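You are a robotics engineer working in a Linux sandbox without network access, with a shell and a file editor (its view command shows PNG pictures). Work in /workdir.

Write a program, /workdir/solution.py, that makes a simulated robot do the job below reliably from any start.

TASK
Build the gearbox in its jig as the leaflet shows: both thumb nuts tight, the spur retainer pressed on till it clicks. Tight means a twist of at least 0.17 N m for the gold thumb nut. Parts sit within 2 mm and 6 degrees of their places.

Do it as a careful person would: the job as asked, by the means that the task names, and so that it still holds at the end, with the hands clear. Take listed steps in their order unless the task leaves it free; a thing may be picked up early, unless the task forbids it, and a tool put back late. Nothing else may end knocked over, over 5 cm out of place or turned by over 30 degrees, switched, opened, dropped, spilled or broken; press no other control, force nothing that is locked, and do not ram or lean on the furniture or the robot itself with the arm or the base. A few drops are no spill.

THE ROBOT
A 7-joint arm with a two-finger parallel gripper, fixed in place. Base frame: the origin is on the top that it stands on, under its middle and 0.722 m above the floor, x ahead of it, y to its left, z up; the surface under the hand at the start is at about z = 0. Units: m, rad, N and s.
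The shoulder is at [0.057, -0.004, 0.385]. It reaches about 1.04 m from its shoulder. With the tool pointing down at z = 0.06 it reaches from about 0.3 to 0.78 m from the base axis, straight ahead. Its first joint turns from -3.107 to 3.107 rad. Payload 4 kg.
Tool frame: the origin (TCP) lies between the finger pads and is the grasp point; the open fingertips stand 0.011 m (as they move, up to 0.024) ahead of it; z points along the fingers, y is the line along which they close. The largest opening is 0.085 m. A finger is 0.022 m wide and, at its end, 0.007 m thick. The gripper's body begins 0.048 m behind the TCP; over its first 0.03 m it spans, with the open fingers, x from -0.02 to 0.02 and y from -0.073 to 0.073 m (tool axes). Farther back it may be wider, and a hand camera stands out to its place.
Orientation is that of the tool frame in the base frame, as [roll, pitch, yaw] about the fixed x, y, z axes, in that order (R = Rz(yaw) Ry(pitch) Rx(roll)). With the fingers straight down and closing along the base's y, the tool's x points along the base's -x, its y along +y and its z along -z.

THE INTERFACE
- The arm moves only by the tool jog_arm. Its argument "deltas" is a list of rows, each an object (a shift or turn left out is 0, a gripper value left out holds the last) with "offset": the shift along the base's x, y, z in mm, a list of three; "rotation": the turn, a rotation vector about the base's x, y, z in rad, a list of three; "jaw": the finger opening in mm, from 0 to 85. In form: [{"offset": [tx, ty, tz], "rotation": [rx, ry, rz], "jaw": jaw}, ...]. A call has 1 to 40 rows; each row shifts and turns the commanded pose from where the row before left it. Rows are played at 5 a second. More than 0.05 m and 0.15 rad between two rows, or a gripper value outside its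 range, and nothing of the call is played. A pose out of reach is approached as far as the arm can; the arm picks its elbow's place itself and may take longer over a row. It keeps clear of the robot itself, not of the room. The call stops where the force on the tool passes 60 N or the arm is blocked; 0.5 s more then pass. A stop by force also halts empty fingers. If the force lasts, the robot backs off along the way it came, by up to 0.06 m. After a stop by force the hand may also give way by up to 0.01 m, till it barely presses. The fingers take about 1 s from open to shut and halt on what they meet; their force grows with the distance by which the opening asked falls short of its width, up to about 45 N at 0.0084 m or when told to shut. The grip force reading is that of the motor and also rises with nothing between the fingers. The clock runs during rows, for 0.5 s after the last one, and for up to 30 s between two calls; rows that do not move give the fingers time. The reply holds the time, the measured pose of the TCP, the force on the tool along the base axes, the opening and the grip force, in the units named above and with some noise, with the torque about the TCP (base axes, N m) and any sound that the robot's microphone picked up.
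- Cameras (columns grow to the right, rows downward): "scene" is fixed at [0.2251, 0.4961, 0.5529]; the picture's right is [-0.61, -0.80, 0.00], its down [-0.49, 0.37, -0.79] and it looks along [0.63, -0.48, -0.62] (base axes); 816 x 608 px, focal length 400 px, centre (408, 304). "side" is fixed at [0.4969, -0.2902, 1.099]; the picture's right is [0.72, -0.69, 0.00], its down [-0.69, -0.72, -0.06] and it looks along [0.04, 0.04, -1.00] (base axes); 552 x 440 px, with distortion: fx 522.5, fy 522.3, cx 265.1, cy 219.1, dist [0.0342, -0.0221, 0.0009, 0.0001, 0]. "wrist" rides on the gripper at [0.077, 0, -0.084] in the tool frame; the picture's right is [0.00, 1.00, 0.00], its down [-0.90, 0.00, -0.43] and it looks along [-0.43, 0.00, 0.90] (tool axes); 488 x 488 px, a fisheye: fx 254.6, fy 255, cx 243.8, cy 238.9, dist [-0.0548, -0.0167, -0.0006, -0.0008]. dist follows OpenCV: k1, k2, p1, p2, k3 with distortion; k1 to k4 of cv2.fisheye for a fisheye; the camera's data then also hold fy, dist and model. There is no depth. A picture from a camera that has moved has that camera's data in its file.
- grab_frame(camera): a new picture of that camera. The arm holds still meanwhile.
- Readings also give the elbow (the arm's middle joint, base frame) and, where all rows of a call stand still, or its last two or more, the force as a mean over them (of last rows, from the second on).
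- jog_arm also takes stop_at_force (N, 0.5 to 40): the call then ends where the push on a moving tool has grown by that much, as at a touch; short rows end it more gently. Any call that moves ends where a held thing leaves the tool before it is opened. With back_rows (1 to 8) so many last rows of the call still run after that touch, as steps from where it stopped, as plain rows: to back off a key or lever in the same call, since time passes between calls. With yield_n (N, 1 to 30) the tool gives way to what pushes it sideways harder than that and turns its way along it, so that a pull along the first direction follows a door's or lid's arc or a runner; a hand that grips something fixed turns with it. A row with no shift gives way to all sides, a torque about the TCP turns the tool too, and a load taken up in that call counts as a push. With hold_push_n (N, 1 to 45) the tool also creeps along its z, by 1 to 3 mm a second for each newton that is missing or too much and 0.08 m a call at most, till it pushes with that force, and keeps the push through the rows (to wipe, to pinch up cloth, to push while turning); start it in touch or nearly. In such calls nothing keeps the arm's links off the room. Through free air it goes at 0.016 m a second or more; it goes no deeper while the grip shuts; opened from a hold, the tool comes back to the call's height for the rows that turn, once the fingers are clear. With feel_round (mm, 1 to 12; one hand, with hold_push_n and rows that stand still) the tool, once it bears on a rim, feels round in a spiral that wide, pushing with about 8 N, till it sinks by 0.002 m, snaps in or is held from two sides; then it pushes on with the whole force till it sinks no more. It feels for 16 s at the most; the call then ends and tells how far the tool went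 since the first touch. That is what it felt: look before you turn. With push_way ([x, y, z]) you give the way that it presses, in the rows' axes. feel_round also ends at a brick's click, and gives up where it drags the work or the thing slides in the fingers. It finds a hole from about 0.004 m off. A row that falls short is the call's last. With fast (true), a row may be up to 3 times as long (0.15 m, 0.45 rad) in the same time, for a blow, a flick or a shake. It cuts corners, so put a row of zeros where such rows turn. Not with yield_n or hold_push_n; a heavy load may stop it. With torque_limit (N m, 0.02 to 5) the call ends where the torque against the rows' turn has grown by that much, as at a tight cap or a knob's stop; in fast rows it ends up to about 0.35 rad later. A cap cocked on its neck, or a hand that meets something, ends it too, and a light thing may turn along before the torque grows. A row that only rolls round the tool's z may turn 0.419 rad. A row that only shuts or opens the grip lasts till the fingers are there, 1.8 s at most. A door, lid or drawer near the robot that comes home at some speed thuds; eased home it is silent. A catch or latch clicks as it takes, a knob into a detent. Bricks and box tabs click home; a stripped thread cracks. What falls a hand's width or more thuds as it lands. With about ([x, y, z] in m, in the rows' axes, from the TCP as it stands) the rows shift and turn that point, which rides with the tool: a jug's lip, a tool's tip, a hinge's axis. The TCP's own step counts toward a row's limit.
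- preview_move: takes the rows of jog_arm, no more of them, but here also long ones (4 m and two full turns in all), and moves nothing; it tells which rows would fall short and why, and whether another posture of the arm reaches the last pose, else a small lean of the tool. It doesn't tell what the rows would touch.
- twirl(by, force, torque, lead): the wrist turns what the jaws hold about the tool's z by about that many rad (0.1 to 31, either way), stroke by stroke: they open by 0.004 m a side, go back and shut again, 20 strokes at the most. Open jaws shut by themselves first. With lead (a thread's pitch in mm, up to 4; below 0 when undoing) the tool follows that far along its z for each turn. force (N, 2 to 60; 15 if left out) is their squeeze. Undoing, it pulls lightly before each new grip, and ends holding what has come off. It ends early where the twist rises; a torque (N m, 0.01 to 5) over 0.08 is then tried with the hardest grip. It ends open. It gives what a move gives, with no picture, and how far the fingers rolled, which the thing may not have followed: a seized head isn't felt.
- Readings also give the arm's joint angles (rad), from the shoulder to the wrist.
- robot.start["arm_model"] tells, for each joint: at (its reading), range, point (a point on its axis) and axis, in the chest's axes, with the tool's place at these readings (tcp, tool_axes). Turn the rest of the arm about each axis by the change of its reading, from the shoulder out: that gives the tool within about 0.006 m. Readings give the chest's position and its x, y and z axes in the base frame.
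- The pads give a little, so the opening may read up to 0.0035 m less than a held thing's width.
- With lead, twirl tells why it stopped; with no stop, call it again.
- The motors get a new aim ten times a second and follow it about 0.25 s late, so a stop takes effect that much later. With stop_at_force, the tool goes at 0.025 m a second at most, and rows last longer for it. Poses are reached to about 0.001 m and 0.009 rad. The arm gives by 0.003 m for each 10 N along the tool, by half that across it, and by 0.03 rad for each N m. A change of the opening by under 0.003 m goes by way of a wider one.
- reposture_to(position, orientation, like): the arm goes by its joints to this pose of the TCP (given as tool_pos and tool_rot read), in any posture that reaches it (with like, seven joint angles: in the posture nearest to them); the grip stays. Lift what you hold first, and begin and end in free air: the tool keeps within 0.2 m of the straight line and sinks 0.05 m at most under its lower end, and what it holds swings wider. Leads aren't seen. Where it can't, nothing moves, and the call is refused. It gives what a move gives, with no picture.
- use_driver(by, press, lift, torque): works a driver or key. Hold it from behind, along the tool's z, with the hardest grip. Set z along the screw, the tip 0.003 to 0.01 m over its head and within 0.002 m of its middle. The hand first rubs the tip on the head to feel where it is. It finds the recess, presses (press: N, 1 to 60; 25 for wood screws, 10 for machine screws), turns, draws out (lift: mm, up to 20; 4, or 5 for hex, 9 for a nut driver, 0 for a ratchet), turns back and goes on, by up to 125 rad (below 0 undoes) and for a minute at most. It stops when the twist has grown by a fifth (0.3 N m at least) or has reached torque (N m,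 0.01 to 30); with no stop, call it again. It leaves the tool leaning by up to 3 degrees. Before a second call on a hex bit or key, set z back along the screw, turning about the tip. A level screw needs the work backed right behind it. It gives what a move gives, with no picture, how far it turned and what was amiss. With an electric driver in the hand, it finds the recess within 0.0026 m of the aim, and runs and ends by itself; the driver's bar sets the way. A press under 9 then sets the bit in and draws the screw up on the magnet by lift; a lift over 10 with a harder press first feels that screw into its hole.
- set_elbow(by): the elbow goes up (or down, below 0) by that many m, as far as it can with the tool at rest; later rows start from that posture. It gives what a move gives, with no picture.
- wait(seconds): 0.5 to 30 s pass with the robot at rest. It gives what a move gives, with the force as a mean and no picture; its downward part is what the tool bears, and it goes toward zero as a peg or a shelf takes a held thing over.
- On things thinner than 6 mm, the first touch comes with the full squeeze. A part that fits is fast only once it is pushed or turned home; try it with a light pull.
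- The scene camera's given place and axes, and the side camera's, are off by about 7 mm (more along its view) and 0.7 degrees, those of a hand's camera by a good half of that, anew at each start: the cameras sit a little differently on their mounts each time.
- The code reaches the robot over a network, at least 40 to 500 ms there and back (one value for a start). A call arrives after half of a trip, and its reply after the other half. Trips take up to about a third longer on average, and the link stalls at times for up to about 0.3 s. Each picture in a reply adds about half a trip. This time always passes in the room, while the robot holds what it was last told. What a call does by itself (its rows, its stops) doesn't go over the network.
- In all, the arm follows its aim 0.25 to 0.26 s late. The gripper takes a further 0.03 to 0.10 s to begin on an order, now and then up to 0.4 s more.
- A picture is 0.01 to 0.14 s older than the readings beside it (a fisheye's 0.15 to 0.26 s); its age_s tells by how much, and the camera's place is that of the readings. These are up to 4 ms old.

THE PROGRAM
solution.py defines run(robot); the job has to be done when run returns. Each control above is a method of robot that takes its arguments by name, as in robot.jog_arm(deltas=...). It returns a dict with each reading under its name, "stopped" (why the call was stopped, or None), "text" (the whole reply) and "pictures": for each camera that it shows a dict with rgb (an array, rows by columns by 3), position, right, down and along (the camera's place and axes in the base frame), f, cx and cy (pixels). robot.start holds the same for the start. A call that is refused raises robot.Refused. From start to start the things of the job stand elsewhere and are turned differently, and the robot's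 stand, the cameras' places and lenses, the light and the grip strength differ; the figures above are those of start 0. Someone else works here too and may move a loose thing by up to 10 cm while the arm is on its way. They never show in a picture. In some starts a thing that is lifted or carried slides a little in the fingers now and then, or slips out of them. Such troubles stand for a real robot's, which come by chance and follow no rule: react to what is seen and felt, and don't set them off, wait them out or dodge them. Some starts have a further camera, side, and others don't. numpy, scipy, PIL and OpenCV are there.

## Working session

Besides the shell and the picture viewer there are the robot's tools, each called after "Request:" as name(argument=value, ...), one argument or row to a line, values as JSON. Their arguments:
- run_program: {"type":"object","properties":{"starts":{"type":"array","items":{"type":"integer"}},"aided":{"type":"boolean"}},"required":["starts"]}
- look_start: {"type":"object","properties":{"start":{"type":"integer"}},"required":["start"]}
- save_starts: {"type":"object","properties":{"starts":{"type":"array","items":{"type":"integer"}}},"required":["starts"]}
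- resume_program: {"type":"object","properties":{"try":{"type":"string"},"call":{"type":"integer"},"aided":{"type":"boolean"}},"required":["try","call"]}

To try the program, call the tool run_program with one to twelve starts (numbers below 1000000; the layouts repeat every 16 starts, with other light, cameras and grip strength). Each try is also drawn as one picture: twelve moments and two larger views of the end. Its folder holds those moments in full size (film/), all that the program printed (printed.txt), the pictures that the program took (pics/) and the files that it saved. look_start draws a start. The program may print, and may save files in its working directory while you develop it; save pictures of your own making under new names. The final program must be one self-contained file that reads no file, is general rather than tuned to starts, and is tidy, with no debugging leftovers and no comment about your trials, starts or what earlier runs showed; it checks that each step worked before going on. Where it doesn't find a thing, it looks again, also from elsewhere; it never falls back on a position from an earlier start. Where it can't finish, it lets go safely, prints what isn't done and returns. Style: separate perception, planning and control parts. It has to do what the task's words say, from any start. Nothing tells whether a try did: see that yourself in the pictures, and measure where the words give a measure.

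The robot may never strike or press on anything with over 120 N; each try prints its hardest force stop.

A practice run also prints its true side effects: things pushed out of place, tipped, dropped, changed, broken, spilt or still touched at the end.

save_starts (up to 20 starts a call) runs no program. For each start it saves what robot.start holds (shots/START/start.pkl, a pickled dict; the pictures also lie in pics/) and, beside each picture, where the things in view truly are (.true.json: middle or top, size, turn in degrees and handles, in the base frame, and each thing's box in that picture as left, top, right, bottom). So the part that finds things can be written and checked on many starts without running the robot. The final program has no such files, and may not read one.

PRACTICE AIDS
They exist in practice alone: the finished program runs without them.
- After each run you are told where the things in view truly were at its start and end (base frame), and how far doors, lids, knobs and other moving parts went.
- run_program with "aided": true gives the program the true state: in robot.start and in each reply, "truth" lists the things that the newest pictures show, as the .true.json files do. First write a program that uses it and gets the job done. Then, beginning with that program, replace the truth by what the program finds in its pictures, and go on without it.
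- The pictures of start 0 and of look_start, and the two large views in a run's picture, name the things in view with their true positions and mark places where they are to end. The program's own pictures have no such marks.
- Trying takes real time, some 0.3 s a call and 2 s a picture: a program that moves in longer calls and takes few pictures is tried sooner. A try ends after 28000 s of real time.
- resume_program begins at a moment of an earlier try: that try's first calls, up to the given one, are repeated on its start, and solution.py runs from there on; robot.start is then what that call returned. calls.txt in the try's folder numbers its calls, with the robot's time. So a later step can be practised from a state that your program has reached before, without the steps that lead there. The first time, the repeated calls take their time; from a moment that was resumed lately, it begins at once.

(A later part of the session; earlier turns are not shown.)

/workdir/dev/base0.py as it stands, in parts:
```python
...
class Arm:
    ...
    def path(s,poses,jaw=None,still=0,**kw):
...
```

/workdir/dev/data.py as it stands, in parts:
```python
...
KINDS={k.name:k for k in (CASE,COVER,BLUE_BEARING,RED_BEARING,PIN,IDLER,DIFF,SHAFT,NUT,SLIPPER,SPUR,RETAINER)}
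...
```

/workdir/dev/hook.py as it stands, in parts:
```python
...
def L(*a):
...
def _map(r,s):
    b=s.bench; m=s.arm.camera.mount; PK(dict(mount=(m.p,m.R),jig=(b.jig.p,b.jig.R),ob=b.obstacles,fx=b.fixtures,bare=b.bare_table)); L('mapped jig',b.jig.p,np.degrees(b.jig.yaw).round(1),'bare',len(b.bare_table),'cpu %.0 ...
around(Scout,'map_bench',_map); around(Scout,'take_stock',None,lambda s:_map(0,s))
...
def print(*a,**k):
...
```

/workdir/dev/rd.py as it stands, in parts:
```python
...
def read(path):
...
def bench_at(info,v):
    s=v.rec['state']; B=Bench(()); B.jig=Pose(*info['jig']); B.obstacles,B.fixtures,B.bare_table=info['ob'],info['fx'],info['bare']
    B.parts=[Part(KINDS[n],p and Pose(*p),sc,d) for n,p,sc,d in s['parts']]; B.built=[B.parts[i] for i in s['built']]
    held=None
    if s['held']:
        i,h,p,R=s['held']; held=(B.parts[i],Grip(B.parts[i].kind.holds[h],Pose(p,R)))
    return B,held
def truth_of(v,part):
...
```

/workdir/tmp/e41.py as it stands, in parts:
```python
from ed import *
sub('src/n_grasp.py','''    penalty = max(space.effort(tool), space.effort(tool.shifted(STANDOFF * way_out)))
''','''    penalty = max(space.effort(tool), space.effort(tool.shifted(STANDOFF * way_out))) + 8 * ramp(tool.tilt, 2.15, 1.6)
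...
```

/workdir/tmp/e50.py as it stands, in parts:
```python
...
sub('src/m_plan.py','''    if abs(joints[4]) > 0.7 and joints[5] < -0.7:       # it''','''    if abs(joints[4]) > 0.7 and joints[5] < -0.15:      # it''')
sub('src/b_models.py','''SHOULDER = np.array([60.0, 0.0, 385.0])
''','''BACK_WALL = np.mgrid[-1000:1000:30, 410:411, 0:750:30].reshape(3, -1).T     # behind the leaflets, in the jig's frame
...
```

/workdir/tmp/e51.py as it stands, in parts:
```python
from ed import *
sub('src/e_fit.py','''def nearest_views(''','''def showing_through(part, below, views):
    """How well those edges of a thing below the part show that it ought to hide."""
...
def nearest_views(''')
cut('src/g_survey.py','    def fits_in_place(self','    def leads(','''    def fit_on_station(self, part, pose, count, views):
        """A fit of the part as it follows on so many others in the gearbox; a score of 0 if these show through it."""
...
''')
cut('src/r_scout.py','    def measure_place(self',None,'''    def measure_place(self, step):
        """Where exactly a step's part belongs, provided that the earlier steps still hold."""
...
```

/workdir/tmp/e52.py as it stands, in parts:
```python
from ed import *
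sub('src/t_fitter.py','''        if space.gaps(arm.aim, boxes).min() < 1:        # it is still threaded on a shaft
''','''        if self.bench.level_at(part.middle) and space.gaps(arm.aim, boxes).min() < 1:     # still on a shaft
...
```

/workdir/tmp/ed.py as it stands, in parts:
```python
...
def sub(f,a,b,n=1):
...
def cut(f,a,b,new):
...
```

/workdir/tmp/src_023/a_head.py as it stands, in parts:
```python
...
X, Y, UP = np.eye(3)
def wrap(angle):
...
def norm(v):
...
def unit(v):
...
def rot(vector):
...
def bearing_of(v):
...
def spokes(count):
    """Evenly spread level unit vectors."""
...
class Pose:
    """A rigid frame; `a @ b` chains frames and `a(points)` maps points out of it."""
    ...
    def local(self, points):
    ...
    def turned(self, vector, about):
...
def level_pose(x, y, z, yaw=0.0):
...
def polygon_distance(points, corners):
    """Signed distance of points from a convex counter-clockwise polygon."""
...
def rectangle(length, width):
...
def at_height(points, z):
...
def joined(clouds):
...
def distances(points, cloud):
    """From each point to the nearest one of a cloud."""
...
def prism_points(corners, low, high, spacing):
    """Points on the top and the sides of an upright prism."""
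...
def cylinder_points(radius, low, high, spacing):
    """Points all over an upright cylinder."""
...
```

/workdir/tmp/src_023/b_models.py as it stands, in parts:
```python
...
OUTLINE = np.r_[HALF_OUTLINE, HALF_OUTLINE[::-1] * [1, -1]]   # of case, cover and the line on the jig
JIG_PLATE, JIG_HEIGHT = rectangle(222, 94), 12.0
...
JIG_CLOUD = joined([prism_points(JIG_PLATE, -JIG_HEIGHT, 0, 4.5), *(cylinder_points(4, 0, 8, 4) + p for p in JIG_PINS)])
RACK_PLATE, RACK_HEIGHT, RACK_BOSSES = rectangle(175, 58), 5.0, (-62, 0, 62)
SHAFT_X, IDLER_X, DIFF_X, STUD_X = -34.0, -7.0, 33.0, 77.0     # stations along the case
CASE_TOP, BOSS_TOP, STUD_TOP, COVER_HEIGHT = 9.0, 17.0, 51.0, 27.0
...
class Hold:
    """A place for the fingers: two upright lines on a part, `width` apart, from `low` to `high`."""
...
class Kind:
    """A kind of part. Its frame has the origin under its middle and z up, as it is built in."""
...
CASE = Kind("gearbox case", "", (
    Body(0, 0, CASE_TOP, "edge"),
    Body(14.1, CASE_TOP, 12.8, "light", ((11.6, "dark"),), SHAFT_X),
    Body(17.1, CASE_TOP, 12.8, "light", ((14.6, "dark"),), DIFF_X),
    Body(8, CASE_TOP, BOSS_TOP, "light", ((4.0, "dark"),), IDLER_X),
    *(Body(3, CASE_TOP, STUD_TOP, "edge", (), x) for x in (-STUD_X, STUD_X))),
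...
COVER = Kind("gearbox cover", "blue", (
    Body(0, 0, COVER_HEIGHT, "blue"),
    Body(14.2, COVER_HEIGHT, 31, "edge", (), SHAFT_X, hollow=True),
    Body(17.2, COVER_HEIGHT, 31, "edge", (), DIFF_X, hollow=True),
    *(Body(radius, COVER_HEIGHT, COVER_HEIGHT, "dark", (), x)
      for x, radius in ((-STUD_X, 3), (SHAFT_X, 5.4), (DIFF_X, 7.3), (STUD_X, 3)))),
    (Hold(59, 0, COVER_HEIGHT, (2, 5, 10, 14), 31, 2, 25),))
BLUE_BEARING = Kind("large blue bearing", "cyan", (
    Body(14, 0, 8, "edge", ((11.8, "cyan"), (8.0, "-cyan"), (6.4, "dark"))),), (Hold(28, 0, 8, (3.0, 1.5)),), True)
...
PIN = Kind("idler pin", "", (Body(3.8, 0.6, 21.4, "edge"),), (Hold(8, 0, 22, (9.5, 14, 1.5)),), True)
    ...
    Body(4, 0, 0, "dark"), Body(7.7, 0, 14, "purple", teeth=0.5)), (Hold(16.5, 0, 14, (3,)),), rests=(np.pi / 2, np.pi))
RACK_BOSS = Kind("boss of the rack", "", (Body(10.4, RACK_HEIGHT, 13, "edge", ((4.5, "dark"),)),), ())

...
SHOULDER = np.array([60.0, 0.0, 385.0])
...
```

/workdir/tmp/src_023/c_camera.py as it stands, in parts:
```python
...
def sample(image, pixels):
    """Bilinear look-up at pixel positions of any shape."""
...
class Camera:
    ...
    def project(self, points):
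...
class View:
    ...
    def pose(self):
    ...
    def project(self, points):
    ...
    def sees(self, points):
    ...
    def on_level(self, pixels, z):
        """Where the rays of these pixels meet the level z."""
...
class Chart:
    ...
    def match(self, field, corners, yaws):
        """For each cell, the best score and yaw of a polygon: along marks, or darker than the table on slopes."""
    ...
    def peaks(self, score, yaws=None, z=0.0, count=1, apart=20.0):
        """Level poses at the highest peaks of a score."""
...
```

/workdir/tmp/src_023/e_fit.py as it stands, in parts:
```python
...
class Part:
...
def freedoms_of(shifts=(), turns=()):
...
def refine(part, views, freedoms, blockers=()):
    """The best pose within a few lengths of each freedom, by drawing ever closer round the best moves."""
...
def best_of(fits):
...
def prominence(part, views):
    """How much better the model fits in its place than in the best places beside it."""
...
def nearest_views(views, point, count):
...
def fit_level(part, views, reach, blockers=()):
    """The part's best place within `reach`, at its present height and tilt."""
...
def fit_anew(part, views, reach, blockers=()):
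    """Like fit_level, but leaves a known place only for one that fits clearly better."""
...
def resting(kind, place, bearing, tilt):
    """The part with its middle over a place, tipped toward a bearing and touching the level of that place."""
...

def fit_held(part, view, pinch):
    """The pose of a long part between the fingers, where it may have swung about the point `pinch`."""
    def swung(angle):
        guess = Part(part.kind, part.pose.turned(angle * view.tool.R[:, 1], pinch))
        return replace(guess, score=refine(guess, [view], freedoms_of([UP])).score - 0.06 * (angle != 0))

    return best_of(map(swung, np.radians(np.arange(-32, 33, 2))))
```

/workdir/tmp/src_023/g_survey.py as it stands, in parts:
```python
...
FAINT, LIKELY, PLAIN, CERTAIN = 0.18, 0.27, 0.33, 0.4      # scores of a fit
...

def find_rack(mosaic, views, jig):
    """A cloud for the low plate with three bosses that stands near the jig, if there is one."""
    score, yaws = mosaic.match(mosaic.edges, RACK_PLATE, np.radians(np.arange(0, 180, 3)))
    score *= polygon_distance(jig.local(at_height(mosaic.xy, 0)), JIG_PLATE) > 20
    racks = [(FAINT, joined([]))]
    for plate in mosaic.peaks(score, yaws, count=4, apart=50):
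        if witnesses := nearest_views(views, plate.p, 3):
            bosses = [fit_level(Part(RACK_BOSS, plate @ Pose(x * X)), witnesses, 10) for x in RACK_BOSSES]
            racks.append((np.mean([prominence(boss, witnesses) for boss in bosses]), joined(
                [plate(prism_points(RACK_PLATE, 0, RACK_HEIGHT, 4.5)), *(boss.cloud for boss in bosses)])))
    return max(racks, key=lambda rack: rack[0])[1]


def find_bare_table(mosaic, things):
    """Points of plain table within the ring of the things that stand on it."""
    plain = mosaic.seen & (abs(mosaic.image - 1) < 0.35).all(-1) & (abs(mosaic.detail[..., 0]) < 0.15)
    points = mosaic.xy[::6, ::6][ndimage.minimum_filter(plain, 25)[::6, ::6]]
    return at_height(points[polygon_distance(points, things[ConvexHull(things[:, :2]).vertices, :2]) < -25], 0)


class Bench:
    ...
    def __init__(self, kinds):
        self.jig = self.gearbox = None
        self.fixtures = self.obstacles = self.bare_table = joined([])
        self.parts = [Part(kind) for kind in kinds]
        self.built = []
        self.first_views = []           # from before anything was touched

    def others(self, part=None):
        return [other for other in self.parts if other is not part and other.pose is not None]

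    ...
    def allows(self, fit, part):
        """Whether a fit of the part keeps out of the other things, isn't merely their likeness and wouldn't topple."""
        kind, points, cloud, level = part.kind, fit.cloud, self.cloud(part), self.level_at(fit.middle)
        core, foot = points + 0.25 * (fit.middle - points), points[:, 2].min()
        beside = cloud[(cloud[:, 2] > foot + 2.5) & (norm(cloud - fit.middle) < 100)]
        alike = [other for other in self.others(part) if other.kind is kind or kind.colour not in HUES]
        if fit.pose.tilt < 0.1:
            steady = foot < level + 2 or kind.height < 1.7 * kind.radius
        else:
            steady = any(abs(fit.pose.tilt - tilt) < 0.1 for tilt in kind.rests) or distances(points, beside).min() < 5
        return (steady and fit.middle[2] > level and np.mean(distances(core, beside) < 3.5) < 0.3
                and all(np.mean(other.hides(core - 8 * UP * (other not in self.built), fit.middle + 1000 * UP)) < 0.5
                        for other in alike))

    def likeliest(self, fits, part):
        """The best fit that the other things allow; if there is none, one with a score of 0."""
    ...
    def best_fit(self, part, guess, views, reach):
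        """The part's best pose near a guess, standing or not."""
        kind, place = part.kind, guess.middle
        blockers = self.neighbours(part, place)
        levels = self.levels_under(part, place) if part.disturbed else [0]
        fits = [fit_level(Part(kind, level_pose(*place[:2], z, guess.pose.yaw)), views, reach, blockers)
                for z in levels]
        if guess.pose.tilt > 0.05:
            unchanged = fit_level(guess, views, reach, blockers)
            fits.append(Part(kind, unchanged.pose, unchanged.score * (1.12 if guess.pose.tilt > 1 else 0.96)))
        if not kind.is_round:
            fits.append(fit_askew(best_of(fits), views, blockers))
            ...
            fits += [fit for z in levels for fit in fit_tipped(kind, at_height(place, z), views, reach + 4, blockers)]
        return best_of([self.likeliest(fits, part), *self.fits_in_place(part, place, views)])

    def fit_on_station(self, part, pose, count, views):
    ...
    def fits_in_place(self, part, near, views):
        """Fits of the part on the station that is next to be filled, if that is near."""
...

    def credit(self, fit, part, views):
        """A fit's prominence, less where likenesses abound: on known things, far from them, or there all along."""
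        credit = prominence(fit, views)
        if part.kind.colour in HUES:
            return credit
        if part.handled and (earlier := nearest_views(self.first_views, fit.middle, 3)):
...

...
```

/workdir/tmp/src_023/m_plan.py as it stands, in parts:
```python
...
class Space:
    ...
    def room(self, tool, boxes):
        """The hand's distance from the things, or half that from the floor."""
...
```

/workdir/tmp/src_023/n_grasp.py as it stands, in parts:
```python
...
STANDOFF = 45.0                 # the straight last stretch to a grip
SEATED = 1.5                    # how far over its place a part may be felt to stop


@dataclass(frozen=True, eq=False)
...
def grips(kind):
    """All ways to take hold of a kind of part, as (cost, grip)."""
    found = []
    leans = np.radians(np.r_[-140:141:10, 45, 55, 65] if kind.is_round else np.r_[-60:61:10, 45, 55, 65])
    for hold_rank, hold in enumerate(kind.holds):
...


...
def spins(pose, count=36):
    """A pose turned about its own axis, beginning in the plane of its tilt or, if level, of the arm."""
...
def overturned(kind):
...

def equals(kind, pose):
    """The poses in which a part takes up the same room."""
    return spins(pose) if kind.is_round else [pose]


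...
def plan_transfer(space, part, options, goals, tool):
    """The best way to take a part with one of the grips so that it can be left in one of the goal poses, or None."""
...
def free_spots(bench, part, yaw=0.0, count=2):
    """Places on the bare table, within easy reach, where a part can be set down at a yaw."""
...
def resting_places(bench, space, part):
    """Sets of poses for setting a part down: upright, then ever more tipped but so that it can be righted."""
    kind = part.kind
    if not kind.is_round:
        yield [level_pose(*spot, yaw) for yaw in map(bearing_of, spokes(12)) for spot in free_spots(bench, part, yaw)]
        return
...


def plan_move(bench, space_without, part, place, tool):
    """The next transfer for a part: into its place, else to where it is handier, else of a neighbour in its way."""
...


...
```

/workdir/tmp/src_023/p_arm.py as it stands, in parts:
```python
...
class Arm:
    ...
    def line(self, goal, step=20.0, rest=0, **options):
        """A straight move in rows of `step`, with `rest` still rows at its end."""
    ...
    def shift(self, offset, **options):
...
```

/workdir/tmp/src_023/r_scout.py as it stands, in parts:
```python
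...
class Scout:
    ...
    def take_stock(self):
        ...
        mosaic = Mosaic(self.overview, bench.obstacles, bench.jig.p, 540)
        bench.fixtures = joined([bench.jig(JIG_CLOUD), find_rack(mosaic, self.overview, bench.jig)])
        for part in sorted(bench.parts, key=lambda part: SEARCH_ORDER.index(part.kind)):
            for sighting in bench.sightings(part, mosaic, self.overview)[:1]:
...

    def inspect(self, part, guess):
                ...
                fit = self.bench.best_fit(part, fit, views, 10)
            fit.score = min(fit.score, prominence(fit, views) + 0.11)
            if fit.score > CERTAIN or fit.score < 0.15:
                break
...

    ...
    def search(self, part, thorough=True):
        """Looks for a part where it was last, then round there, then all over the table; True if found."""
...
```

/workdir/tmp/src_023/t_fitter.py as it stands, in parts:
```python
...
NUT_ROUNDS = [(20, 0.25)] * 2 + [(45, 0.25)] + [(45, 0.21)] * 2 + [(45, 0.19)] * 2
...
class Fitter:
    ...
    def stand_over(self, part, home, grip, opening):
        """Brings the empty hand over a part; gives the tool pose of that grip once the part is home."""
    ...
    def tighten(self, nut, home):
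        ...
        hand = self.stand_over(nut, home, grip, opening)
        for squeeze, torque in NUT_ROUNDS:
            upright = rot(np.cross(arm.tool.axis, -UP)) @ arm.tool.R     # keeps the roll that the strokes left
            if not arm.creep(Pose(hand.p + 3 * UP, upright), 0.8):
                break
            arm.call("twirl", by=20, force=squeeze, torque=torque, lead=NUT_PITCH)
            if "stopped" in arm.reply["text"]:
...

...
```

View /workdir/tmp/a.png

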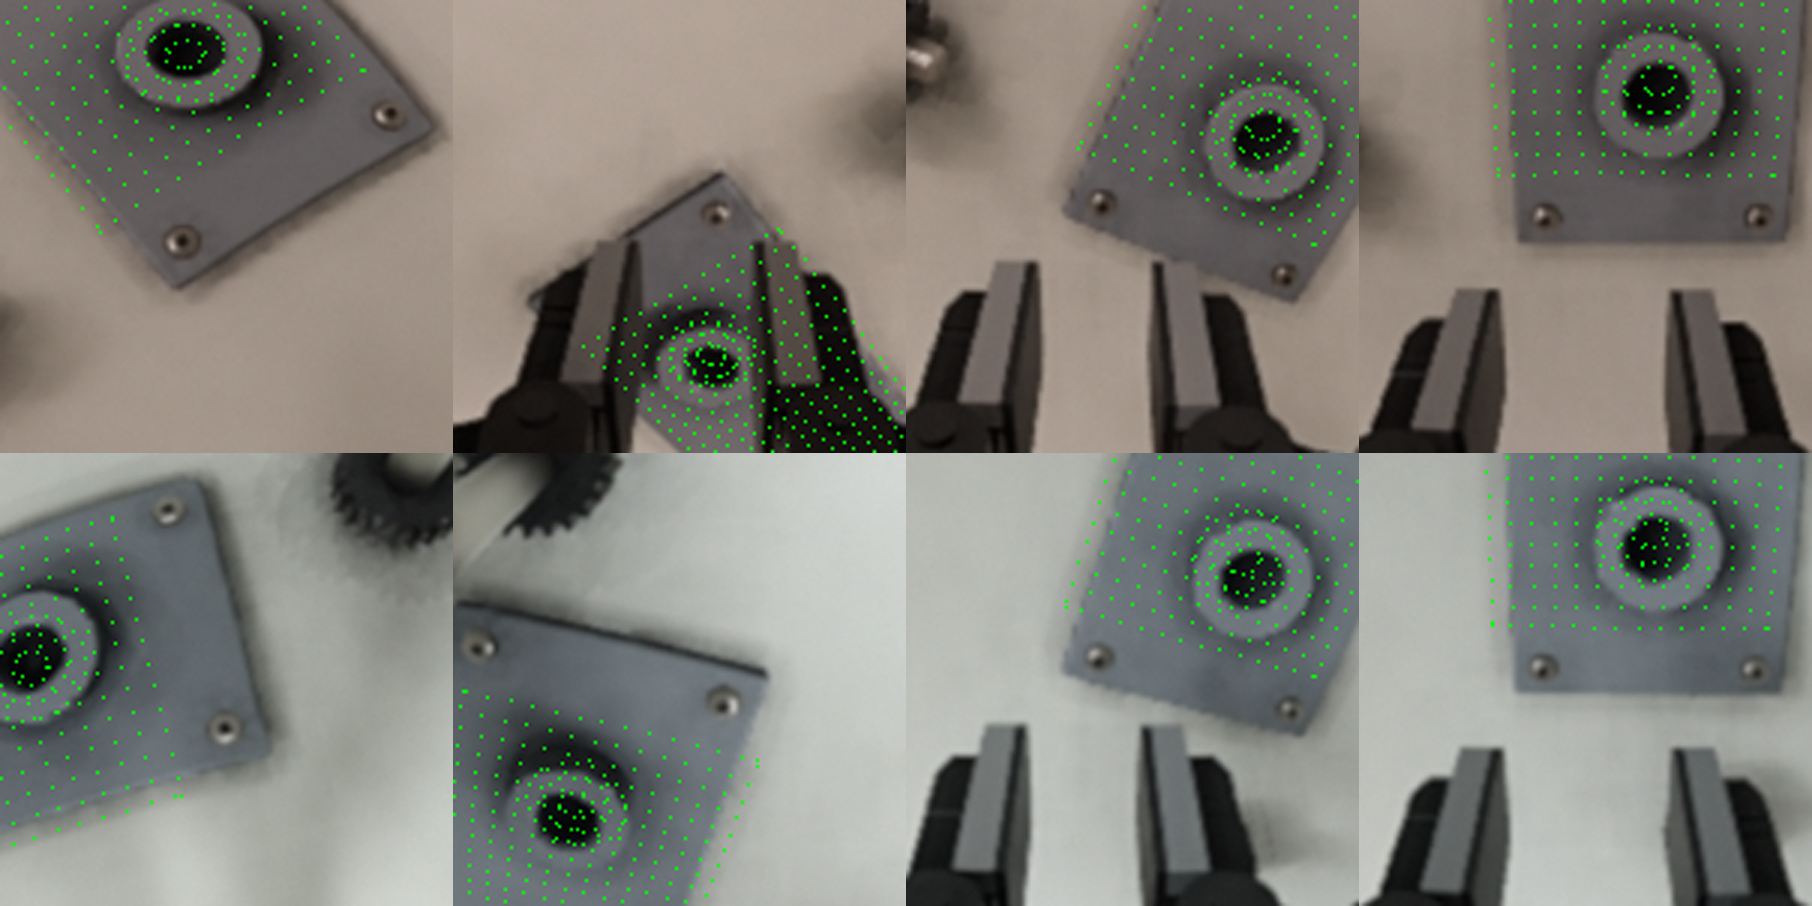

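```bash
cd /workdir; cat > tmp/t83.py <<'E'
import sys,re; sys.path.insert(0,'/workdir/dev')
from rd import *
TOP=Kind('top','',COVER.bodies[1:3],())
for run in sorted(glob.glob('runs/01[5-8]_start*')+glob.glob('runs/023_start*')):
    try: L=[l for l in open(run+'/log.txt') if 'inspect' in l and 'cover True' in l or 'confirm True gearbox cover' in l and 'ttilt 0' in l]
    except Exception: continue
    if not L: continue
    info,V=read(run); W={v.n:v for v in V}
    fx=info['fx']; top=fx[abs(fx[:,2]-13)<.01]; top=top[polygon_distance(Pose(*info['jig']).local(top),JIG_PLATE)>0]
    s=''
    if len(top) and len(top)%3==0: b=top.reshape(3,-1,3).mean(1); s='bosses %.1f %.1f bend %.1f'%(norm(b[0]-b[1]),norm(b[2]-b[1]),norm(b[1]-(b[0]+b[2])/2))
    out=[]
    for l in L[:4]:
        n=int(re.search(r'#(\d+)',l)[1]); views=[W[k] for k in ((n-1,n) if 'inspect' in l else (n,))]
        B,_=bench_at(info,views[0]); B.gearbox=B.jig; c=[p for p in B.parts if p.kind is COVER][0]
        t=truth_of(views[-1],c)
        f=B.best_fit(c,Part(COVER,c.pose),views,10) if 'inspect' in l else fit_anew(c,views,6)
        top=refine(Part(TOP,f.pose),views,0.5*freedoms_of([X,Y]))
        out.append('%s%d: %.2f/%.2f'%('i' if 'inspect' in l else 'c',t['tilt'],f.score,top.score))
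    print(run[5:],s,out)
info,V=read('runs/023_start89'); v=[v for v in V if v.n==121][0]
c=v.project(np.array((410,-37,4.))).round()
for z in (4,):
  P=[v.on_level(c+(np.array(q)-[1359+226,226])/3,z if i<4 else 13) for i,q in enumerate(((1520,241),(1785,239),(1546,216),(1758,216),(1658,95)))]
  a=unit(P[1]-P[0]); b=np.cross(UP,a); print([((p-P[4])@a,(p-P[4])@b) for p in P])
v=[v for v in V if v.n==78][0]; c=v.project(np.array((250,368,20.))).round(); J=Pose(*info['jig'])
print([J.local(v.on_level(c+(np.array(q)-[1515+151,303+151])/3,12)) for q in ((1663,461),(1668,417))])
E
python3 tmp/t83.py
```

```text
015_start0  ['c0: 0.60/0.60']
015_start14  ['c0: 0.66/0.49']
015_start19  ['c0: 0.57/0.55']
015_start2  ['c0: 0.61/0.60']
015_start25  ['c0: 0.56/0.61']
015_start27  ['c0: 0.56/0.56']
015_start28  ['c0: 0.63/0.61']
015_start31  ['c0: 0.60/0.50']
016_start33 bosses 58.0 66.7 bend 4.4 ['c0: 0.68/0.48']
016_start36 bosses 66.5 57.9 bend 4.3 ['c0: 0.67/0.50']
016_start37 bosses 66.1 58.0 bend 4.1 ['c0: 0.58/0.60']
016_start38 bosses 65.7 58.0 bend 3.8 ['c0: 0.63/0.51']
016_start39 bosses 57.7 67.3 bend 4.8 ['c0: 0.60/0.54']
016_start40 bosses 57.8 67.2 bend 4.7 ['c0: 0.60/0.60']
016_start44 bosses 66.1 58.2 bend 4.0 ['c0: 0.60/0.59']
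016_start45 bosses 66.6 57.9 bend 4.4 ['c0: 0.64/0.45']
017_start48 bosses 66.2 58.1 bend 4.1 ['i0: 0.58/0.48', 'c0: 0.49/0.55']
017_start50 bosses 66.0 57.8 bend 4.1 ['c0: 0.61/0.60']
017_start52 bosses 66.7 58.0 bend 4.4 ['c0: 0.57/0.55']
017_start54 bosses 66.3 58.0 bend 4.1 ['c0: 0.61/0.51']
017_start55 bosses 58.0 66.8 bend 4.4 ['c0: 0.62/0.50']
017_start56 bosses 57.9 66.4 bend 4.4 ['c0: 0.62/0.66']
017_start57 bosses 66.0 58.4 bend 3.9 ['c0: 0.52/0.56', 'i0: 0.56/0.45', 'c0: 0.47/0.58']
017_start58 bosses 65.9 58.3 bend 3.8 ['c0: 0.58/0.55']
017_start59 bosses 66.5 57.9 bend 4.3 ['c0: 0.58/0.58']
017_start60 bosses 66.0 58.1 bend 4.0 ['c0: 0.58/0.57']
017_start62 bosses 66.8 57.9 bend 4.5 ['c0: 0.67/0.50']
017_start63 bosses 68.1 57.8 bend 5.2 ['c0: 0.62/0.49']
018_start65 bosses 58.0 66.3 bend 4.2 ['c0: 0.66/0.45']
018_start67 bosses 66.3 57.9 bend 4.2 ['c0: 0.55/0.55', 'i0: 0.58/0.50', 'c0: 0.51/0.53']
018_start68 bosses 66.3 57.8 bend 4.2 ['c0: 0.61/0.62']
018_start69 bosses 66.1 57.9 bend 4.1 ['c0: 0.54/0.55', 'i0: 0.58/0.44', 'c0: 0.54/0.56']
018_start70 bosses 65.9 58.1 bend 3.9 ['c0: 0.61/0.48', 'i180: 0.41/0.31', 'i180: 0.41/0.32', 'i180: 0.41/0.33']
018_start72 bosses 57.7 66.1 bend 4.2 ['c0: 0.57/0.61']
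018_start73 bosses 67.9 57.9 bend 5.0 ['c0: 0.50/0.63']
018_start74 bosses 66.2 57.7 bend 4.3 ['c0: 0.60/0.58']
018_start77 bosses 66.5 57.8 bend 4.4 ['c0: 0.60/0.60', 'i0: 0.62/0.48', 'c0: 0.63/0.50']
023_start80 bosses 66.3 58.0 bend 4.2 ['c0: 0.58/0.59', 'i0: 0.45/0.52']
023_start81 bosses 57.7 66.8 bend 4.6 ['c0: 0.71/0.51']
023_start82 bosses 66.6 57.8 bend 4.5 ['c0: 0.61/0.59']
023_start83 bosses 66.9 57.7 bend 4.6 ['c0: 0.52/0.58', 'i3: 0.54/0.43', 'i0: 0.60/0.48', 'c0: 0.52/0.57']
023_start85 bosses 67.1 58.2 bend 4.5 ['c0: 0.59/0.65']
023_start86 bosses 66.2 57.6 bend 4.3 ['c0: 0.59/0.48']
023_start87 bosses 57.7 67.2 bend 4.8 ['c0: 0.59/0.59', 'i0: 0.61/0.51', 'c0: 0.51/0.56']
023_start91 bosses 65.8 57.8 bend 4.0 ['c0: 0.61/0.61']
023_start93 bosses 68.7 57.4 bend 5.6 ['c0: 0.62/0.47', 'i180: 0.34/0.30', 'i179: 0.42/0.27', 'i179: 0.42/0.29']
023_start94 bosses 66.7 57.8 bend 4.5 ['c0: 0.67/0.50', 'i180: 0.42/0.34', 'i180: 0.41/0.29', 'i179: 0.44/0.31']
[(np.float64(-28.892513714684497), np.float64(-35.144832265176845)), (np.float64(29.54180973888193), np.float64(-35.144832265176845)), (np.float64(-22.934255366558574), np.float64(-29.186340029165343)), (np.float64(22.90505864498009), np.float64(-29.500380732280185)), (np.float64(0.0), np.float64(0.0))]
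[array([-105.51,  -41.18,    0.  ]), array([-113.07,  -48.91,    0.  ])]
```

```bash
cd /workdir; cat > tmp/t83.py <<'E'
import sys,re; sys.path.insert(0,'/workdir/dev')
from rd import *
TOP=Kind('top','',tuple(b for b in COVER.bodies if b.radius>4),())
for run in sorted(glob.glob('runs/01[7-8]_start*')+glob.glob('runs/023_start*')):
    try: L=[l for l in open(run+'/log.txt') if 'inspect' in l and 'cover True' in l]
    except Exception: continue
    if not L: continue
    info,V=read(run); W={v.n:v for v in V}
    out=[]
    for l in L[:4]:
        n=int(re.search(r'#(\d+)',l)[1]); views=[W[k] for k in ((n-1,n) if 'inspect' in l else (n,))]
        B,_=bench_at(info,views[0]); B.gearbox=B.jig; c=[p for p in B.parts if p.kind is COVER][0]
        t=truth_of(views[-1],c)
        f=B.best_fit(c,Part(COVER,c.pose),views,10) if 'inspect' in l else fit_anew(c,views,6)
        top=refine(Part(TOP,f.pose),views,0.5*freedoms_of([X,Y]))
        out.append('%s%d: %.2f/%.2f/%.2f'%('i' if 'inspect' in l else 'c',t['tilt'],f.score,top.score,prominence(top,views)))
    print(run[5:],out)
ims=[]
for run in ('023_start89','023_start90','023_start93'):
    info,V=read('runs/'+run); fx=info['fx']; top=fx[abs(fx[:,2]-13)<.01]; top=top[polygon_distance(Pose(*info['jig']).local(top),JIG_PLATE)>0]; b=top.reshape(3,-1,3).mean(1)
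    P=level_pose(*((b[0]+b[2])/2)[:2],4,bearing_of(b[2]-b[0]))
    v=nearest_views([v for v in V if v.sees(P([[-100,0,0],[100,0,0]])).all()],P.p,1)[0]
    g=np.stack(np.meshgrid(np.arange(-120,120,.2),np.arange(-35,35,.2)),-1); im=np.ascontiguousarray(sample(v.rgb,v.project(P(at_height(g,0)))))
    for x in range(-110,111,10): cv2.line(im,((x+120)*5,165),((x+120)*5,185),(0,255,0) if abs(x)!=100 else (255,0,0))
    ims.append(im)
cv2.imwrite('tmp/a.png',np.vstack(ims)[...,::-1])
E
python3 tmp/t83.py
```

```text
017_start48 ['i0: 0.58/0.57/0.43']
017_start57 ['i0: 0.56/0.57/0.41']
018_start67 ['i0: 0.58/0.59/0.43']
018_start69 ['i0: 0.58/0.54/0.39']
018_start70 ['i180: 0.41/0.19/0.04', 'i180: 0.41/0.19/0.04', 'i180: 0.41/0.18/0.03', 'i180: 0.41/0.20/0.05']
018_start77 ['i0: 0.62/0.58/0.41']
023_start80 ['i0: 0.45/0.41/0.24']
023_start83 ['i3: 0.54/0.51/0.36', 'i0: 0.60/0.59/0.42']
023_start87 ['i0: 0.61/0.59/0.43']
023_start93 ['i180: 0.34/0.20/0.04', 'i179: 0.42/0.21/0.04', 'i179: 0.42/0.20/0.05', 'i179: 0.44/0.18/0.02']
023_start94 ['i180: 0.42/0.23/0.05', 'i180: 0.41/0.19/0.04', 'i179: 0.44/0.22/0.04', 'i174: 0.40/0.24/0.06']
```

View /workdir/tmp/a.png

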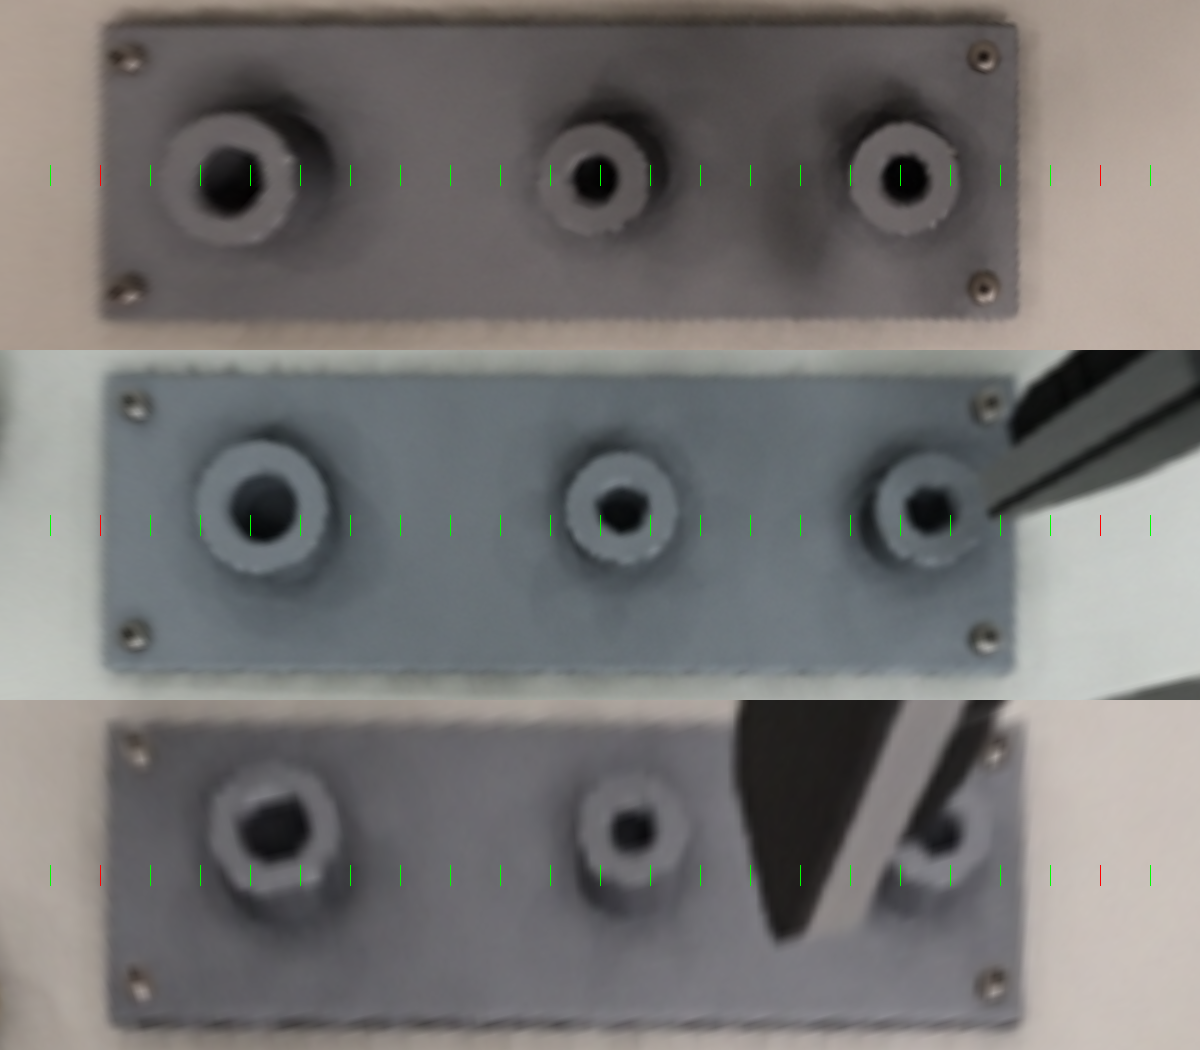

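```bash
cd /workdir/tmp; cat > e54.py <<'E'
from ed import *
# rack and screws
sub('src/b_models.py','''RACK_PLATE, RACK_HEIGHT, RACK_BOSSES = rectangle(175, 58), 5.0, (-62, 0, 62)
''','''RACK_PLATE, RACK_HEIGHT, RACK_BOSSES = rectangle(183, 59), 5.0, np.outer([-54.5, 11.7, 69.6], X)
RACK_CLOUD = joined([prism_points(RACK_PLATE, 0, RACK_HEIGHT, 4.5),
                     *(cylinder_points(11.5, RACK_HEIGHT, 13, 4) + p for p in RACK_BOSSES)])
''')
cut('src/g_survey.py','def find_rack(','def find_bare_table','''def find_rack(mosaic, views, jig):
    """The pose of the low plate with three bosses that stands near the jig, or None."""
    score, yaws = mosaic.match(mosaic.edges, RACK_PLATE, np.radians(np.arange(0, 180, 3)))
    score *= polygon_distance(jig.local(at_height(mosaic.xy, 0)), JIG_PLATE) > 20
    racks = [(FAINT, None)]
    for plate, way in itertools.product(mosaic.peaks(score, yaws, count=4, apart=50), (1, -1)):
        if witnesses := nearest_views(views, plate.p, 3):
            bosses = [fit_level(Part(RACK_BOSS, Pose(p)), witnesses, 10) for p in plate(way * RACK_BOSSES)]
            middle = level_pose(*bosses[1].pose.p, bearing_of(bosses[2].pose.p - bosses[0].pose.p))
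            racks.append((np.mean([prominence(boss, witnesses) for boss in bosses]), middle @ Pose(-RACK_BOSSES[1])))
    return max(racks, key=lambda rack: rack[0])[1]


''')
sub('src/g_survey.py','''        self.fixtures = self.obstacles = self.bare_table = joined([])
''','''        self.fixtures = self.screws = self.obstacles = self.bare_table = joined([])
''')
sub('src/g_survey.py','''    def others(self, part=None):
''','''    def add_fixture(self, pose, plate, cloud):
        self.fixtures = joined([self.fixtures, pose(cloud)])
        self.screws = joined([self.screws, pose(at_height(plate - 6 * np.sign(plate), 0))])

    def others(self, part=None):
''')
sub('src/r_scout.py','''        bench.fixtures = joined([bench.jig(JIG_CLOUD), find_rack(mosaic, self.overview, bench.jig)])
''','''        bench.add_fixture(bench.jig, JIG_PLATE, JIG_CLOUD)
        if rack := find_rack(mosaic, self.overview, bench.jig):
            bench.add_fixture(rack, RACK_PLATE, RACK_CLOUD)
''')
sub('src/g_survey.py','''    def credit(self, fit, part, views):
        """A fit's prominence, less where likenesses abound: on known things, far from them, or there all along."""
        credit = prominence(fit, views)
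''','''    def distinctness(self, fit, views):
        """A fit's prominence, less at the screws in the plates' corners, which look like the pin."""
        return prominence(fit, views) - 0.13 * (fit.kind is PIN and distances(fit.middle[:2], self.screws[:, :2]) < 14)

    def credit(self, fit, part, views):
        """A fit's distinctness, less where likenesses abound: on known things, far from them, or there all along."""
        credit = self.distinctness(fit, views)
''')
sub('src/r_scout.py','''            fit.score = min(fit.score, prominence(fit, views) + 0.11)
''','''            fit.score = min(fit.score, self.bench.distinctness(fit, views) + 0.11)
            fit = best_of([fit, *self.bench.fits_in_place(part, target, views)])
''')
sub('src/g_survey.py','''        return best_of([self.likeliest(fits, part), *self.fits_in_place(part, place, views)])
''','''        fit = self.likeliest(fits, part)
        return right_side_up(fit, views) if kind is COVER and part.handled else fit
''')
sub('src/g_survey.py','''            steady = foot < level + 2 or kind.height < 1.7 * kind.radius
''','''            on_case = bool(self.built) and polygon_distance(self.jig.local(fit.middle), OUTLINE) < -3
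            steady = foot < level + CASE_TOP * on_case + 2 or kind.height < 1.7 * kind.radius
''')
# overturned cover
sub('src/g_survey.py','right_side_up(fit, views) if','either_way_up(fit, views) if')
sub('src/e_fit.py','''def fit_held(part''','''def either_way_up(cover, views):
    """A fit of the cover's outline: upright if the rings and holes of its top show, else overturned."""
    flipped = cover.pose @ Pose(COVER_HEIGHT * UP, rot(np.pi * X))
    upright, upside_down = sorted([cover.pose, flipped], key=lambda pose: pose.tilt)
    top = refine(Part(COVER_TOP, upright), views, 0.5 * freedoms_of([X, Y]))
    return Part(COVER, upright if prominence(top, views) > 0.14 else upside_down, cover.score)


def fit_held(part''')
sub('src/b_models.py','''    (Hold(59, 0, COVER_HEIGHT, (2, 5, 10, 14), 31, 2, 25),))
''','''    (Hold(59, 0, COVER_HEIGHT, (2, 5, 10, 14), 31, 2, 25),), rests=(np.pi,))
''')
sub('src/b_models.py','''RACK_BOSS = Kind(''','''COVER_TOP = Kind("top of the cover", "", tuple(body for body in COVER.bodies if body.radius > 4), ())
RACK_BOSS = Kind(''')
sub('src/n_grasp.py','''if kind.is_round else np.r_[-60:61:10, 45, 55, 65])''','''if kind is not CASE else np.r_[-60:61:10, 45, 55, 65])''')
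cut('src/n_grasp.py','''    kind = part.kind
    if not kind.is_round:
        yield''','def plan_move','''    kind, fallen = part.kind, part.pose.tilt > 1
    if kind.is_round:
        spots = free_spots(bench, part, count=5 if fallen else 2)
        places = [(spot, bearing_of(spot - SHOULDER) + bearing_of(way)) for spot in spots for way in spokes(4)]
        handy = [pose for spot in spots for pose in spins(Pose(spot), 12)]
    else:
        places = [(spot, yaw) for yaw in map(bearing_of, spokes(12)) for spot in free_spots(bench, part, yaw)]
        handy = [level_pose(*spot, yaw) @ (ON_END if fallen else Pose()) for spot, yaw in places]
    yield handy
    for tilt in sorted(tilt for tilt in kind.rests if fallen and tilt < part.pose.tilt + 0.3):
        lying = [resting(kind, spot, bearing, tilt) for spot, bearing in places]
        rightable = (other.pose for other in lying if plan_transfer(space, other, grips(kind), handy, other.pose))
        poses = [pose for found in itertools.islice(rightable, 8) for pose in equals(kind, found, 12)]
        yield poses
        handy = handy + poses


''')
sub('src/n_grasp.py','''def equals(kind, pose):
    """The poses in which a part takes up the same room."""
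    return spins(pose) if''','''def equals(kind, pose, count=36):
    """The poses in which a part takes up the same room."""
    return spins(pose, count) if''')
sub('src/n_grasp.py','''SEATED = 1.5                    # how far over its place a part may be felt to stop
''','''SEATED = 1.5                    # how far over its place a part may be felt to stop
ON_END = Pose().turned(-np.pi / 3 * Y, OUTLINE.min() * X)      # let go like this, a long part tips down upright
''')
# wrist at its end
sub('src/t_fitter.py','''        for squeeze, torque in NUT_ROUNDS:
''','''        for squeeze, torque in NUT_ROUNDS:
            if abs(arm.joints[6]) > 3.0:        # from the wrist's end, a stroke would drag the hand aside
                arm.shift(STANDOFF * UP, step=6)
                hand = self.stand_over(nut, home, grip, opening)
''')
E
python3 e54.py; cd ..; dev/build.sh dev/hook.py; cat dev/build.sh; cat tmp/t56.py; cat tmp/t73.py; cat tmp/t57b.py
```

```text
#!/bin/bash
# usage: build.sh [extra files appended]
cd /workdir; cat src/[a-y]_*.py > dev/sol.py; cat dev/sol.py "$@" > solution.py; python3 -c "import ast;ast.parse(open('solution.py').read())"
# survey test over logged runs: python3 tmp/t56.py half
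import sys; sys.path.insert(0,'/workdir/dev')
from rd import *
import sol
cv2.setNumThreads(1)
R=sorted(glob.glob('runs/01[2456789]_start*')+glob.glob('runs/02*_start*'),reverse=True)
if len(sys.argv)>2: R=[r for r in R if any(r.startswith('runs/'+a) for a in sys.argv[2:])]
for r in R[int(sys.argv[1])::2]:
    info,V=read(r); jig=Pose(*info['jig']); t0=time.time()
    nc=max(v.n for v in V if v.tag.startswith('calib')); S=[v for v in V[:nc] if v.tag.startswith(('stereo','map_h'))][::2]+[v for v in V if v.tag.startswith('calib')]
    TT=[t for v in S for t in v.rec['truth'] or []]
    if not TT: continue
    B=Bench((COVER,SPUR,SLIPPER,BLUE_BEARING,BLUE_BEARING,RED_BEARING,RED_BEARING,RETAINER,NUT,NUT,DIFF,SHAFT,CASE,IDLER,PIN))
    B.jig=B.gearbox=jig; B.obstacles=info["ob"]; M=Mosaic(S,B.obstacles,jig.p,540); rack=find_rack(M,S,jig); B.fixtures=joined([rack,jig(JIG_CLOUD)]); o=[]
    for part in B.parts:
        kind=part.kind; T=[np.array(t['centre'])*1000 for t in TT if t['name']==kind.name] or [np.zeros(3)]
        F=B.sightings(part,M,S); ok=[min(norm((f.pose(kind.height/2*UP)-c)[:2]) for c in T)<12 for f in F]
        if F: part.pose=F[0].pose
        if not F or not ok[0] or F[0].score<.27 or any(f.score>F[0].score-.1 for f,k in zip(F,ok) if not k):
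            o.append(kind.name.split()[-2][:3]+kind.name.split()[-1][:2]+' '+' '.join('%d%s%s'%(f.score*100,'t' if f.pose.tilt>.01 else '','' if k else 'x') for f,k in zip(F[:3],ok)))
    print(r[5:],'rack',jig.local(rack.mean(0))[:2].round() if len(rack) else None,'|'.join(o),'%.0fs'%(time.time()-t0),flush=True)
import sys; sys.path.insert(0,'/workdir/dev')
from rd import *
cv2.setNumThreads(1); ims=[]
for r,kind,ns in (('018_start66',RED_BEARING,(46,47)),('018_start73',BLUE_BEARING,(43,44)),('018_start76',PIN,(70,71)),('018_start79',PIN,(49,50)),('018_start79',PIN,'low'),('016_start42',PIN,(68,69)),('016_start33',PIN,(44,45)),('016_start47',PIN,(57,58))):
    info,V=read('/workdir/runs/'+r); W=[V[n] for n in ns] if ns!='low' else [v for v in V if v.tag.startswith('renew')][:12]
    B,_=bench_at(info,W[-1]); B.gearbox=B.jig; part=[p for p in B.parts if p.kind is kind and p.pose is None][0]; part.handled=True
    T=[np.array(t['centre'])*1000 for w in W for t in w.rec['truth'] if t['name']==kind.name]
    c=[c for c in T if all(norm(c-o.middle)>6 for o in B.others(part) if o.kind is kind)][0]
    B.first_views=[v for v in V if v.tag.startswith('map_heights<map_bench')][::2]+[v for v in V if v.tag.startswith('calibrate')]
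    t0=time.time(); F=B.sightings(part,Mosaic(W,B.obstacles,c+[30,30,0],240 if ns!='low' else 540),W); print(r,c,B.jig.local(c),'%.1fs'%(time.time()-t0))
    F=[f for i,f in enumerate(F) if all(norm(f.middle-g.middle)>8 for g in F[:i])]
    ims+=[overlay(v,[],30,100,c) for v in nearest_views(W,c,2)]
    for i in range(6):
        if i>=len(F): ims+=[ims[-1]*0]*2; continue
        f=F[i]; print('   ',f.middle,'%.2f t%.0f'%(f.score,np.degrees(f.pose.tilt)), '*'*int(norm(f.middle-c)<11))
        ims+=[overlay(v,[f],20,100) for v in (nearest_views(W,f.middle,2)+W)[:2]]
mont(ims,'tmp/a.png',14)
# planner-level drop test with routes: python3 tmp/t57b.py from to | list
import sys; sys.path.insert(0,'/workdir/tmp')
from t57 import *
K=Linkage(pickle.load(open('shots/0/start.pkl','rb')))
seeds=range(int(sys.argv[1]),int(sys.argv[2])) if ',' not in sys.argv[1] else eval(sys.argv[1]); n=0
for seed in seeds:
    r,B,p,place,k=scene(seed); t0=time.time(); o=[]; bad=False
    desc='%d %s step %d %s t%.0f at %s dir %.0f r%.0f'%(seed,r[9:],k,p.kind.name,np.degrees(p.pose.tilt),B.jig.local(p.middle).round(),np.degrees(wrap(bearing_of(p.pose.axis)-B.jig.yaw)),norm((p.middle-SHOULDER)[:2]))
    for i in range(6):
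        tool=Pose(p.middle+130*UP,attitude(bearing_of(p.middle-SHOULDER)))
        if posture(tool) is None or Space(B.cloud()).room(tool,hand_boxes(40))<14: tool=Pose(B.jig.p+180*UP,attitude(bearing_of(B.jig.p-SHOULDER)))
        t=plan_move(B,lambda w:Space(B.cloud(w)),p,place,tool)
        if t is None: break
        h=t.source@t.grip.pose; a=h.shifted(45*UP); b=(t.goal@t.grip.pose).shifted((STEPS[k].entry+20 if t.building else 35)*UP)
        if posture(a) is None: a=h.shifted(-45*h.axis)
        R1=plan_route(K,Space(B.cloud()),posture(tool),tool,h.shifted(-45*h.axis),hand_boxes(t.grip.hold.opening))
        R2=plan_route(K,Space(B.cloud(t.part)),posture(a),a,b,np.array([*hand_boxes(t.grip.hold.width),*load_boxes(t.part.kind,t.grip)]))
        R3=plan_route(K,Space(B.cloud(t.part)),posture(b),b,tool,hand_boxes(t.grip.hold.opening))
        bad|=not (R1 and R2 and R3)
        o.append('%s%s>%.0f l%.0f/%.0f sw%.1f/%.1f R%s'%('' if t.part is p else 'other','pinch%d'%t.grip.hold.width if t.grip.hold.loose else '',np.degrees(t.goal.tilt),180-np.degrees(h.tilt),180-np.degrees(b.tilt),posture(h)[4],posture(b)[4],''.join(str(len(x or [])) for x in (R1,R2,R3))))
        if t.building: break
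        t.part.pose=t.goal
    n+=1
    if bad or not (t and t.building) or len(o)>3 or ',' in sys.argv[1]: print('ROUTE' if bad else 'OK  ' if t and t.building else 'FAIL',desc,' | '.join(o),'%.0fs'%(time.time()-t0),flush=True)
print('done',n)
```

```bash
cd /workdir; python3 - <<'E'
import re
s=open('tmp/t56.py').read()
s=s.replace("B.fixtures=joined([rack,jig(JIG_CLOUD)]);","B.add_fixture(jig,JIG_PLATE,JIG_CLOUD); rack and B.add_fixture(rack,RACK_PLATE,RACK_CLOUD);").replace("jig.local(rack.mean(0))[:2].round() if len(rack) else None","rack and (jig.local(rack.p)[:2].round(),round(np.degrees(wrap(rack.yaw-jig.yaw))))")
open('tmp/t56.py','w').write(s)
s=open('dev/rd.py').read()
s=s.replace("    B.parts=[Part(KINDS","    B.screws=info.get('screws',B.jig(at_height(JIG_PLATE-6*np.sign(JIG_PLATE),0)))\n    B.parts=[Part(KINDS")
open('dev/rd.py','w').write(s)
s=open('dev/hook.py').read()
s=s.replace("bare=b.bare_table))","bare=b.bare_table,screws=b.screws))")
open('dev/hook.py','w').write(s)
E
cat tmp/t57.py; export OMP_NUM_THREADS=1 OPENBLAS_NUM_THREADS=1; (python3 tmp/t56.py 0 017 023 > tmp/o0.txt 2>&1 &) ; python3 tmp/t56.py 1 017 023 > tmp/o1.txt 2>&1; sleep 15; cat tmp/o0.txt tmp/o1.txt
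```

```text
# planner-level drop test: python3 tmp/t57.py seed count
import sys; sys.path.insert(0,'/workdir/dev')
from rd import *
cv2.setNumThreads(1)
import os
if not os.path.exists('tmp/worlds2.pkl'):
    W=[]
    for r in ['015_start%d'%s for s in (0,2,7,14,19,24,25,27,28,31)]+['014_start%d'%s for s in (1,5,6,13)]:
        info,V=read('runs/'+r); v=[v for v in V if v.tag.startswith('confirm')][0]; W.append((r,{k:info[k] for k in ('jig','ob','fx','bare')},v.rec['state']))
    pickle.dump(W,open('tmp/worlds2.pkl','wb'))
W=pickle.load(open('tmp/worlds2.pkl','rb'))
def scene(seed):
    rng=np.random.default_rng(seed); r,info,state=W[rng.integers(len(W))]
    class v: rec=dict(state=state)
    B,_=bench_at(info,v); B.gearbox=B.jig; k=rng.integers(15)
    for i in range(k): B.parts[i].pose=B.place_of(STEPS[i]); B.built.append(B.parts[i])
    p=B.parts[k]; place=B.place_of(STEPS[k]); kind=p.kind; tilt=rng.choice([0,*kind.rests]) if kind.is_round else 0; cloud=B.cloud(p)
    for i in range(300):
        c=p.pose.p+(place.p-p.pose.p)*rng.random()+rng.normal(size=3)*(20+i/3); on=polygon_distance(B.jig.local(c),JIG_PLATE)<0
        f=resting(kind,at_height(c,12*on),rng.random()*6.28,tilt)
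        if distances(f.cloud[f.cloud[:,2]>12*on+3],cloud).min()>2.5 and not (k and polygon_distance(B.jig.local(c),OUTLINE)<0): break
    p.pose=f.pose; return r,B,p,place,k
if __name__=='__main__':
  seeds=range(int(sys.argv[1]),int(sys.argv[2])) if ',' not in sys.argv[1] else eval(sys.argv[1]); n=0
  for seed in seeds:
    r,B,p,place,k=scene(seed); tool=Pose(B.jig.p+180*UP,attitude(bearing_of(B.jig.p-SHOULDER))); t0=time.time(); o=[]
    desc='%d %s step %d %s t%.0f at %s dir %.0f r%.0f'%(seed,r[9:],k,p.kind.name,np.degrees(p.pose.tilt),B.jig.local(p.middle).round(),np.degrees(wrap(bearing_of(p.pose.axis)-B.jig.yaw)),norm((p.middle-SHOULDER)[:2]))
    for i in range(6):
        t=plan_move(B,lambda w:Space(B.cloud(w)),p,place,tool)
        if t is None or t.building: break
        t.part.pose=t.goal; o.append('%s%.0f'%('' if t.part is p else 'other',np.degrees(t.goal.tilt)))
    n+=1
    if not (t and t.building) or len(o)>2: print('OK  ' if t and t.building else 'FAIL',desc,o,'%.0fs'%(time.time()-t0),'of',n,flush=True)
  print('done',n)
Still running in the background as job /tmp/bash_jobs.1000/409faadbbb37 (pid 11496).
```

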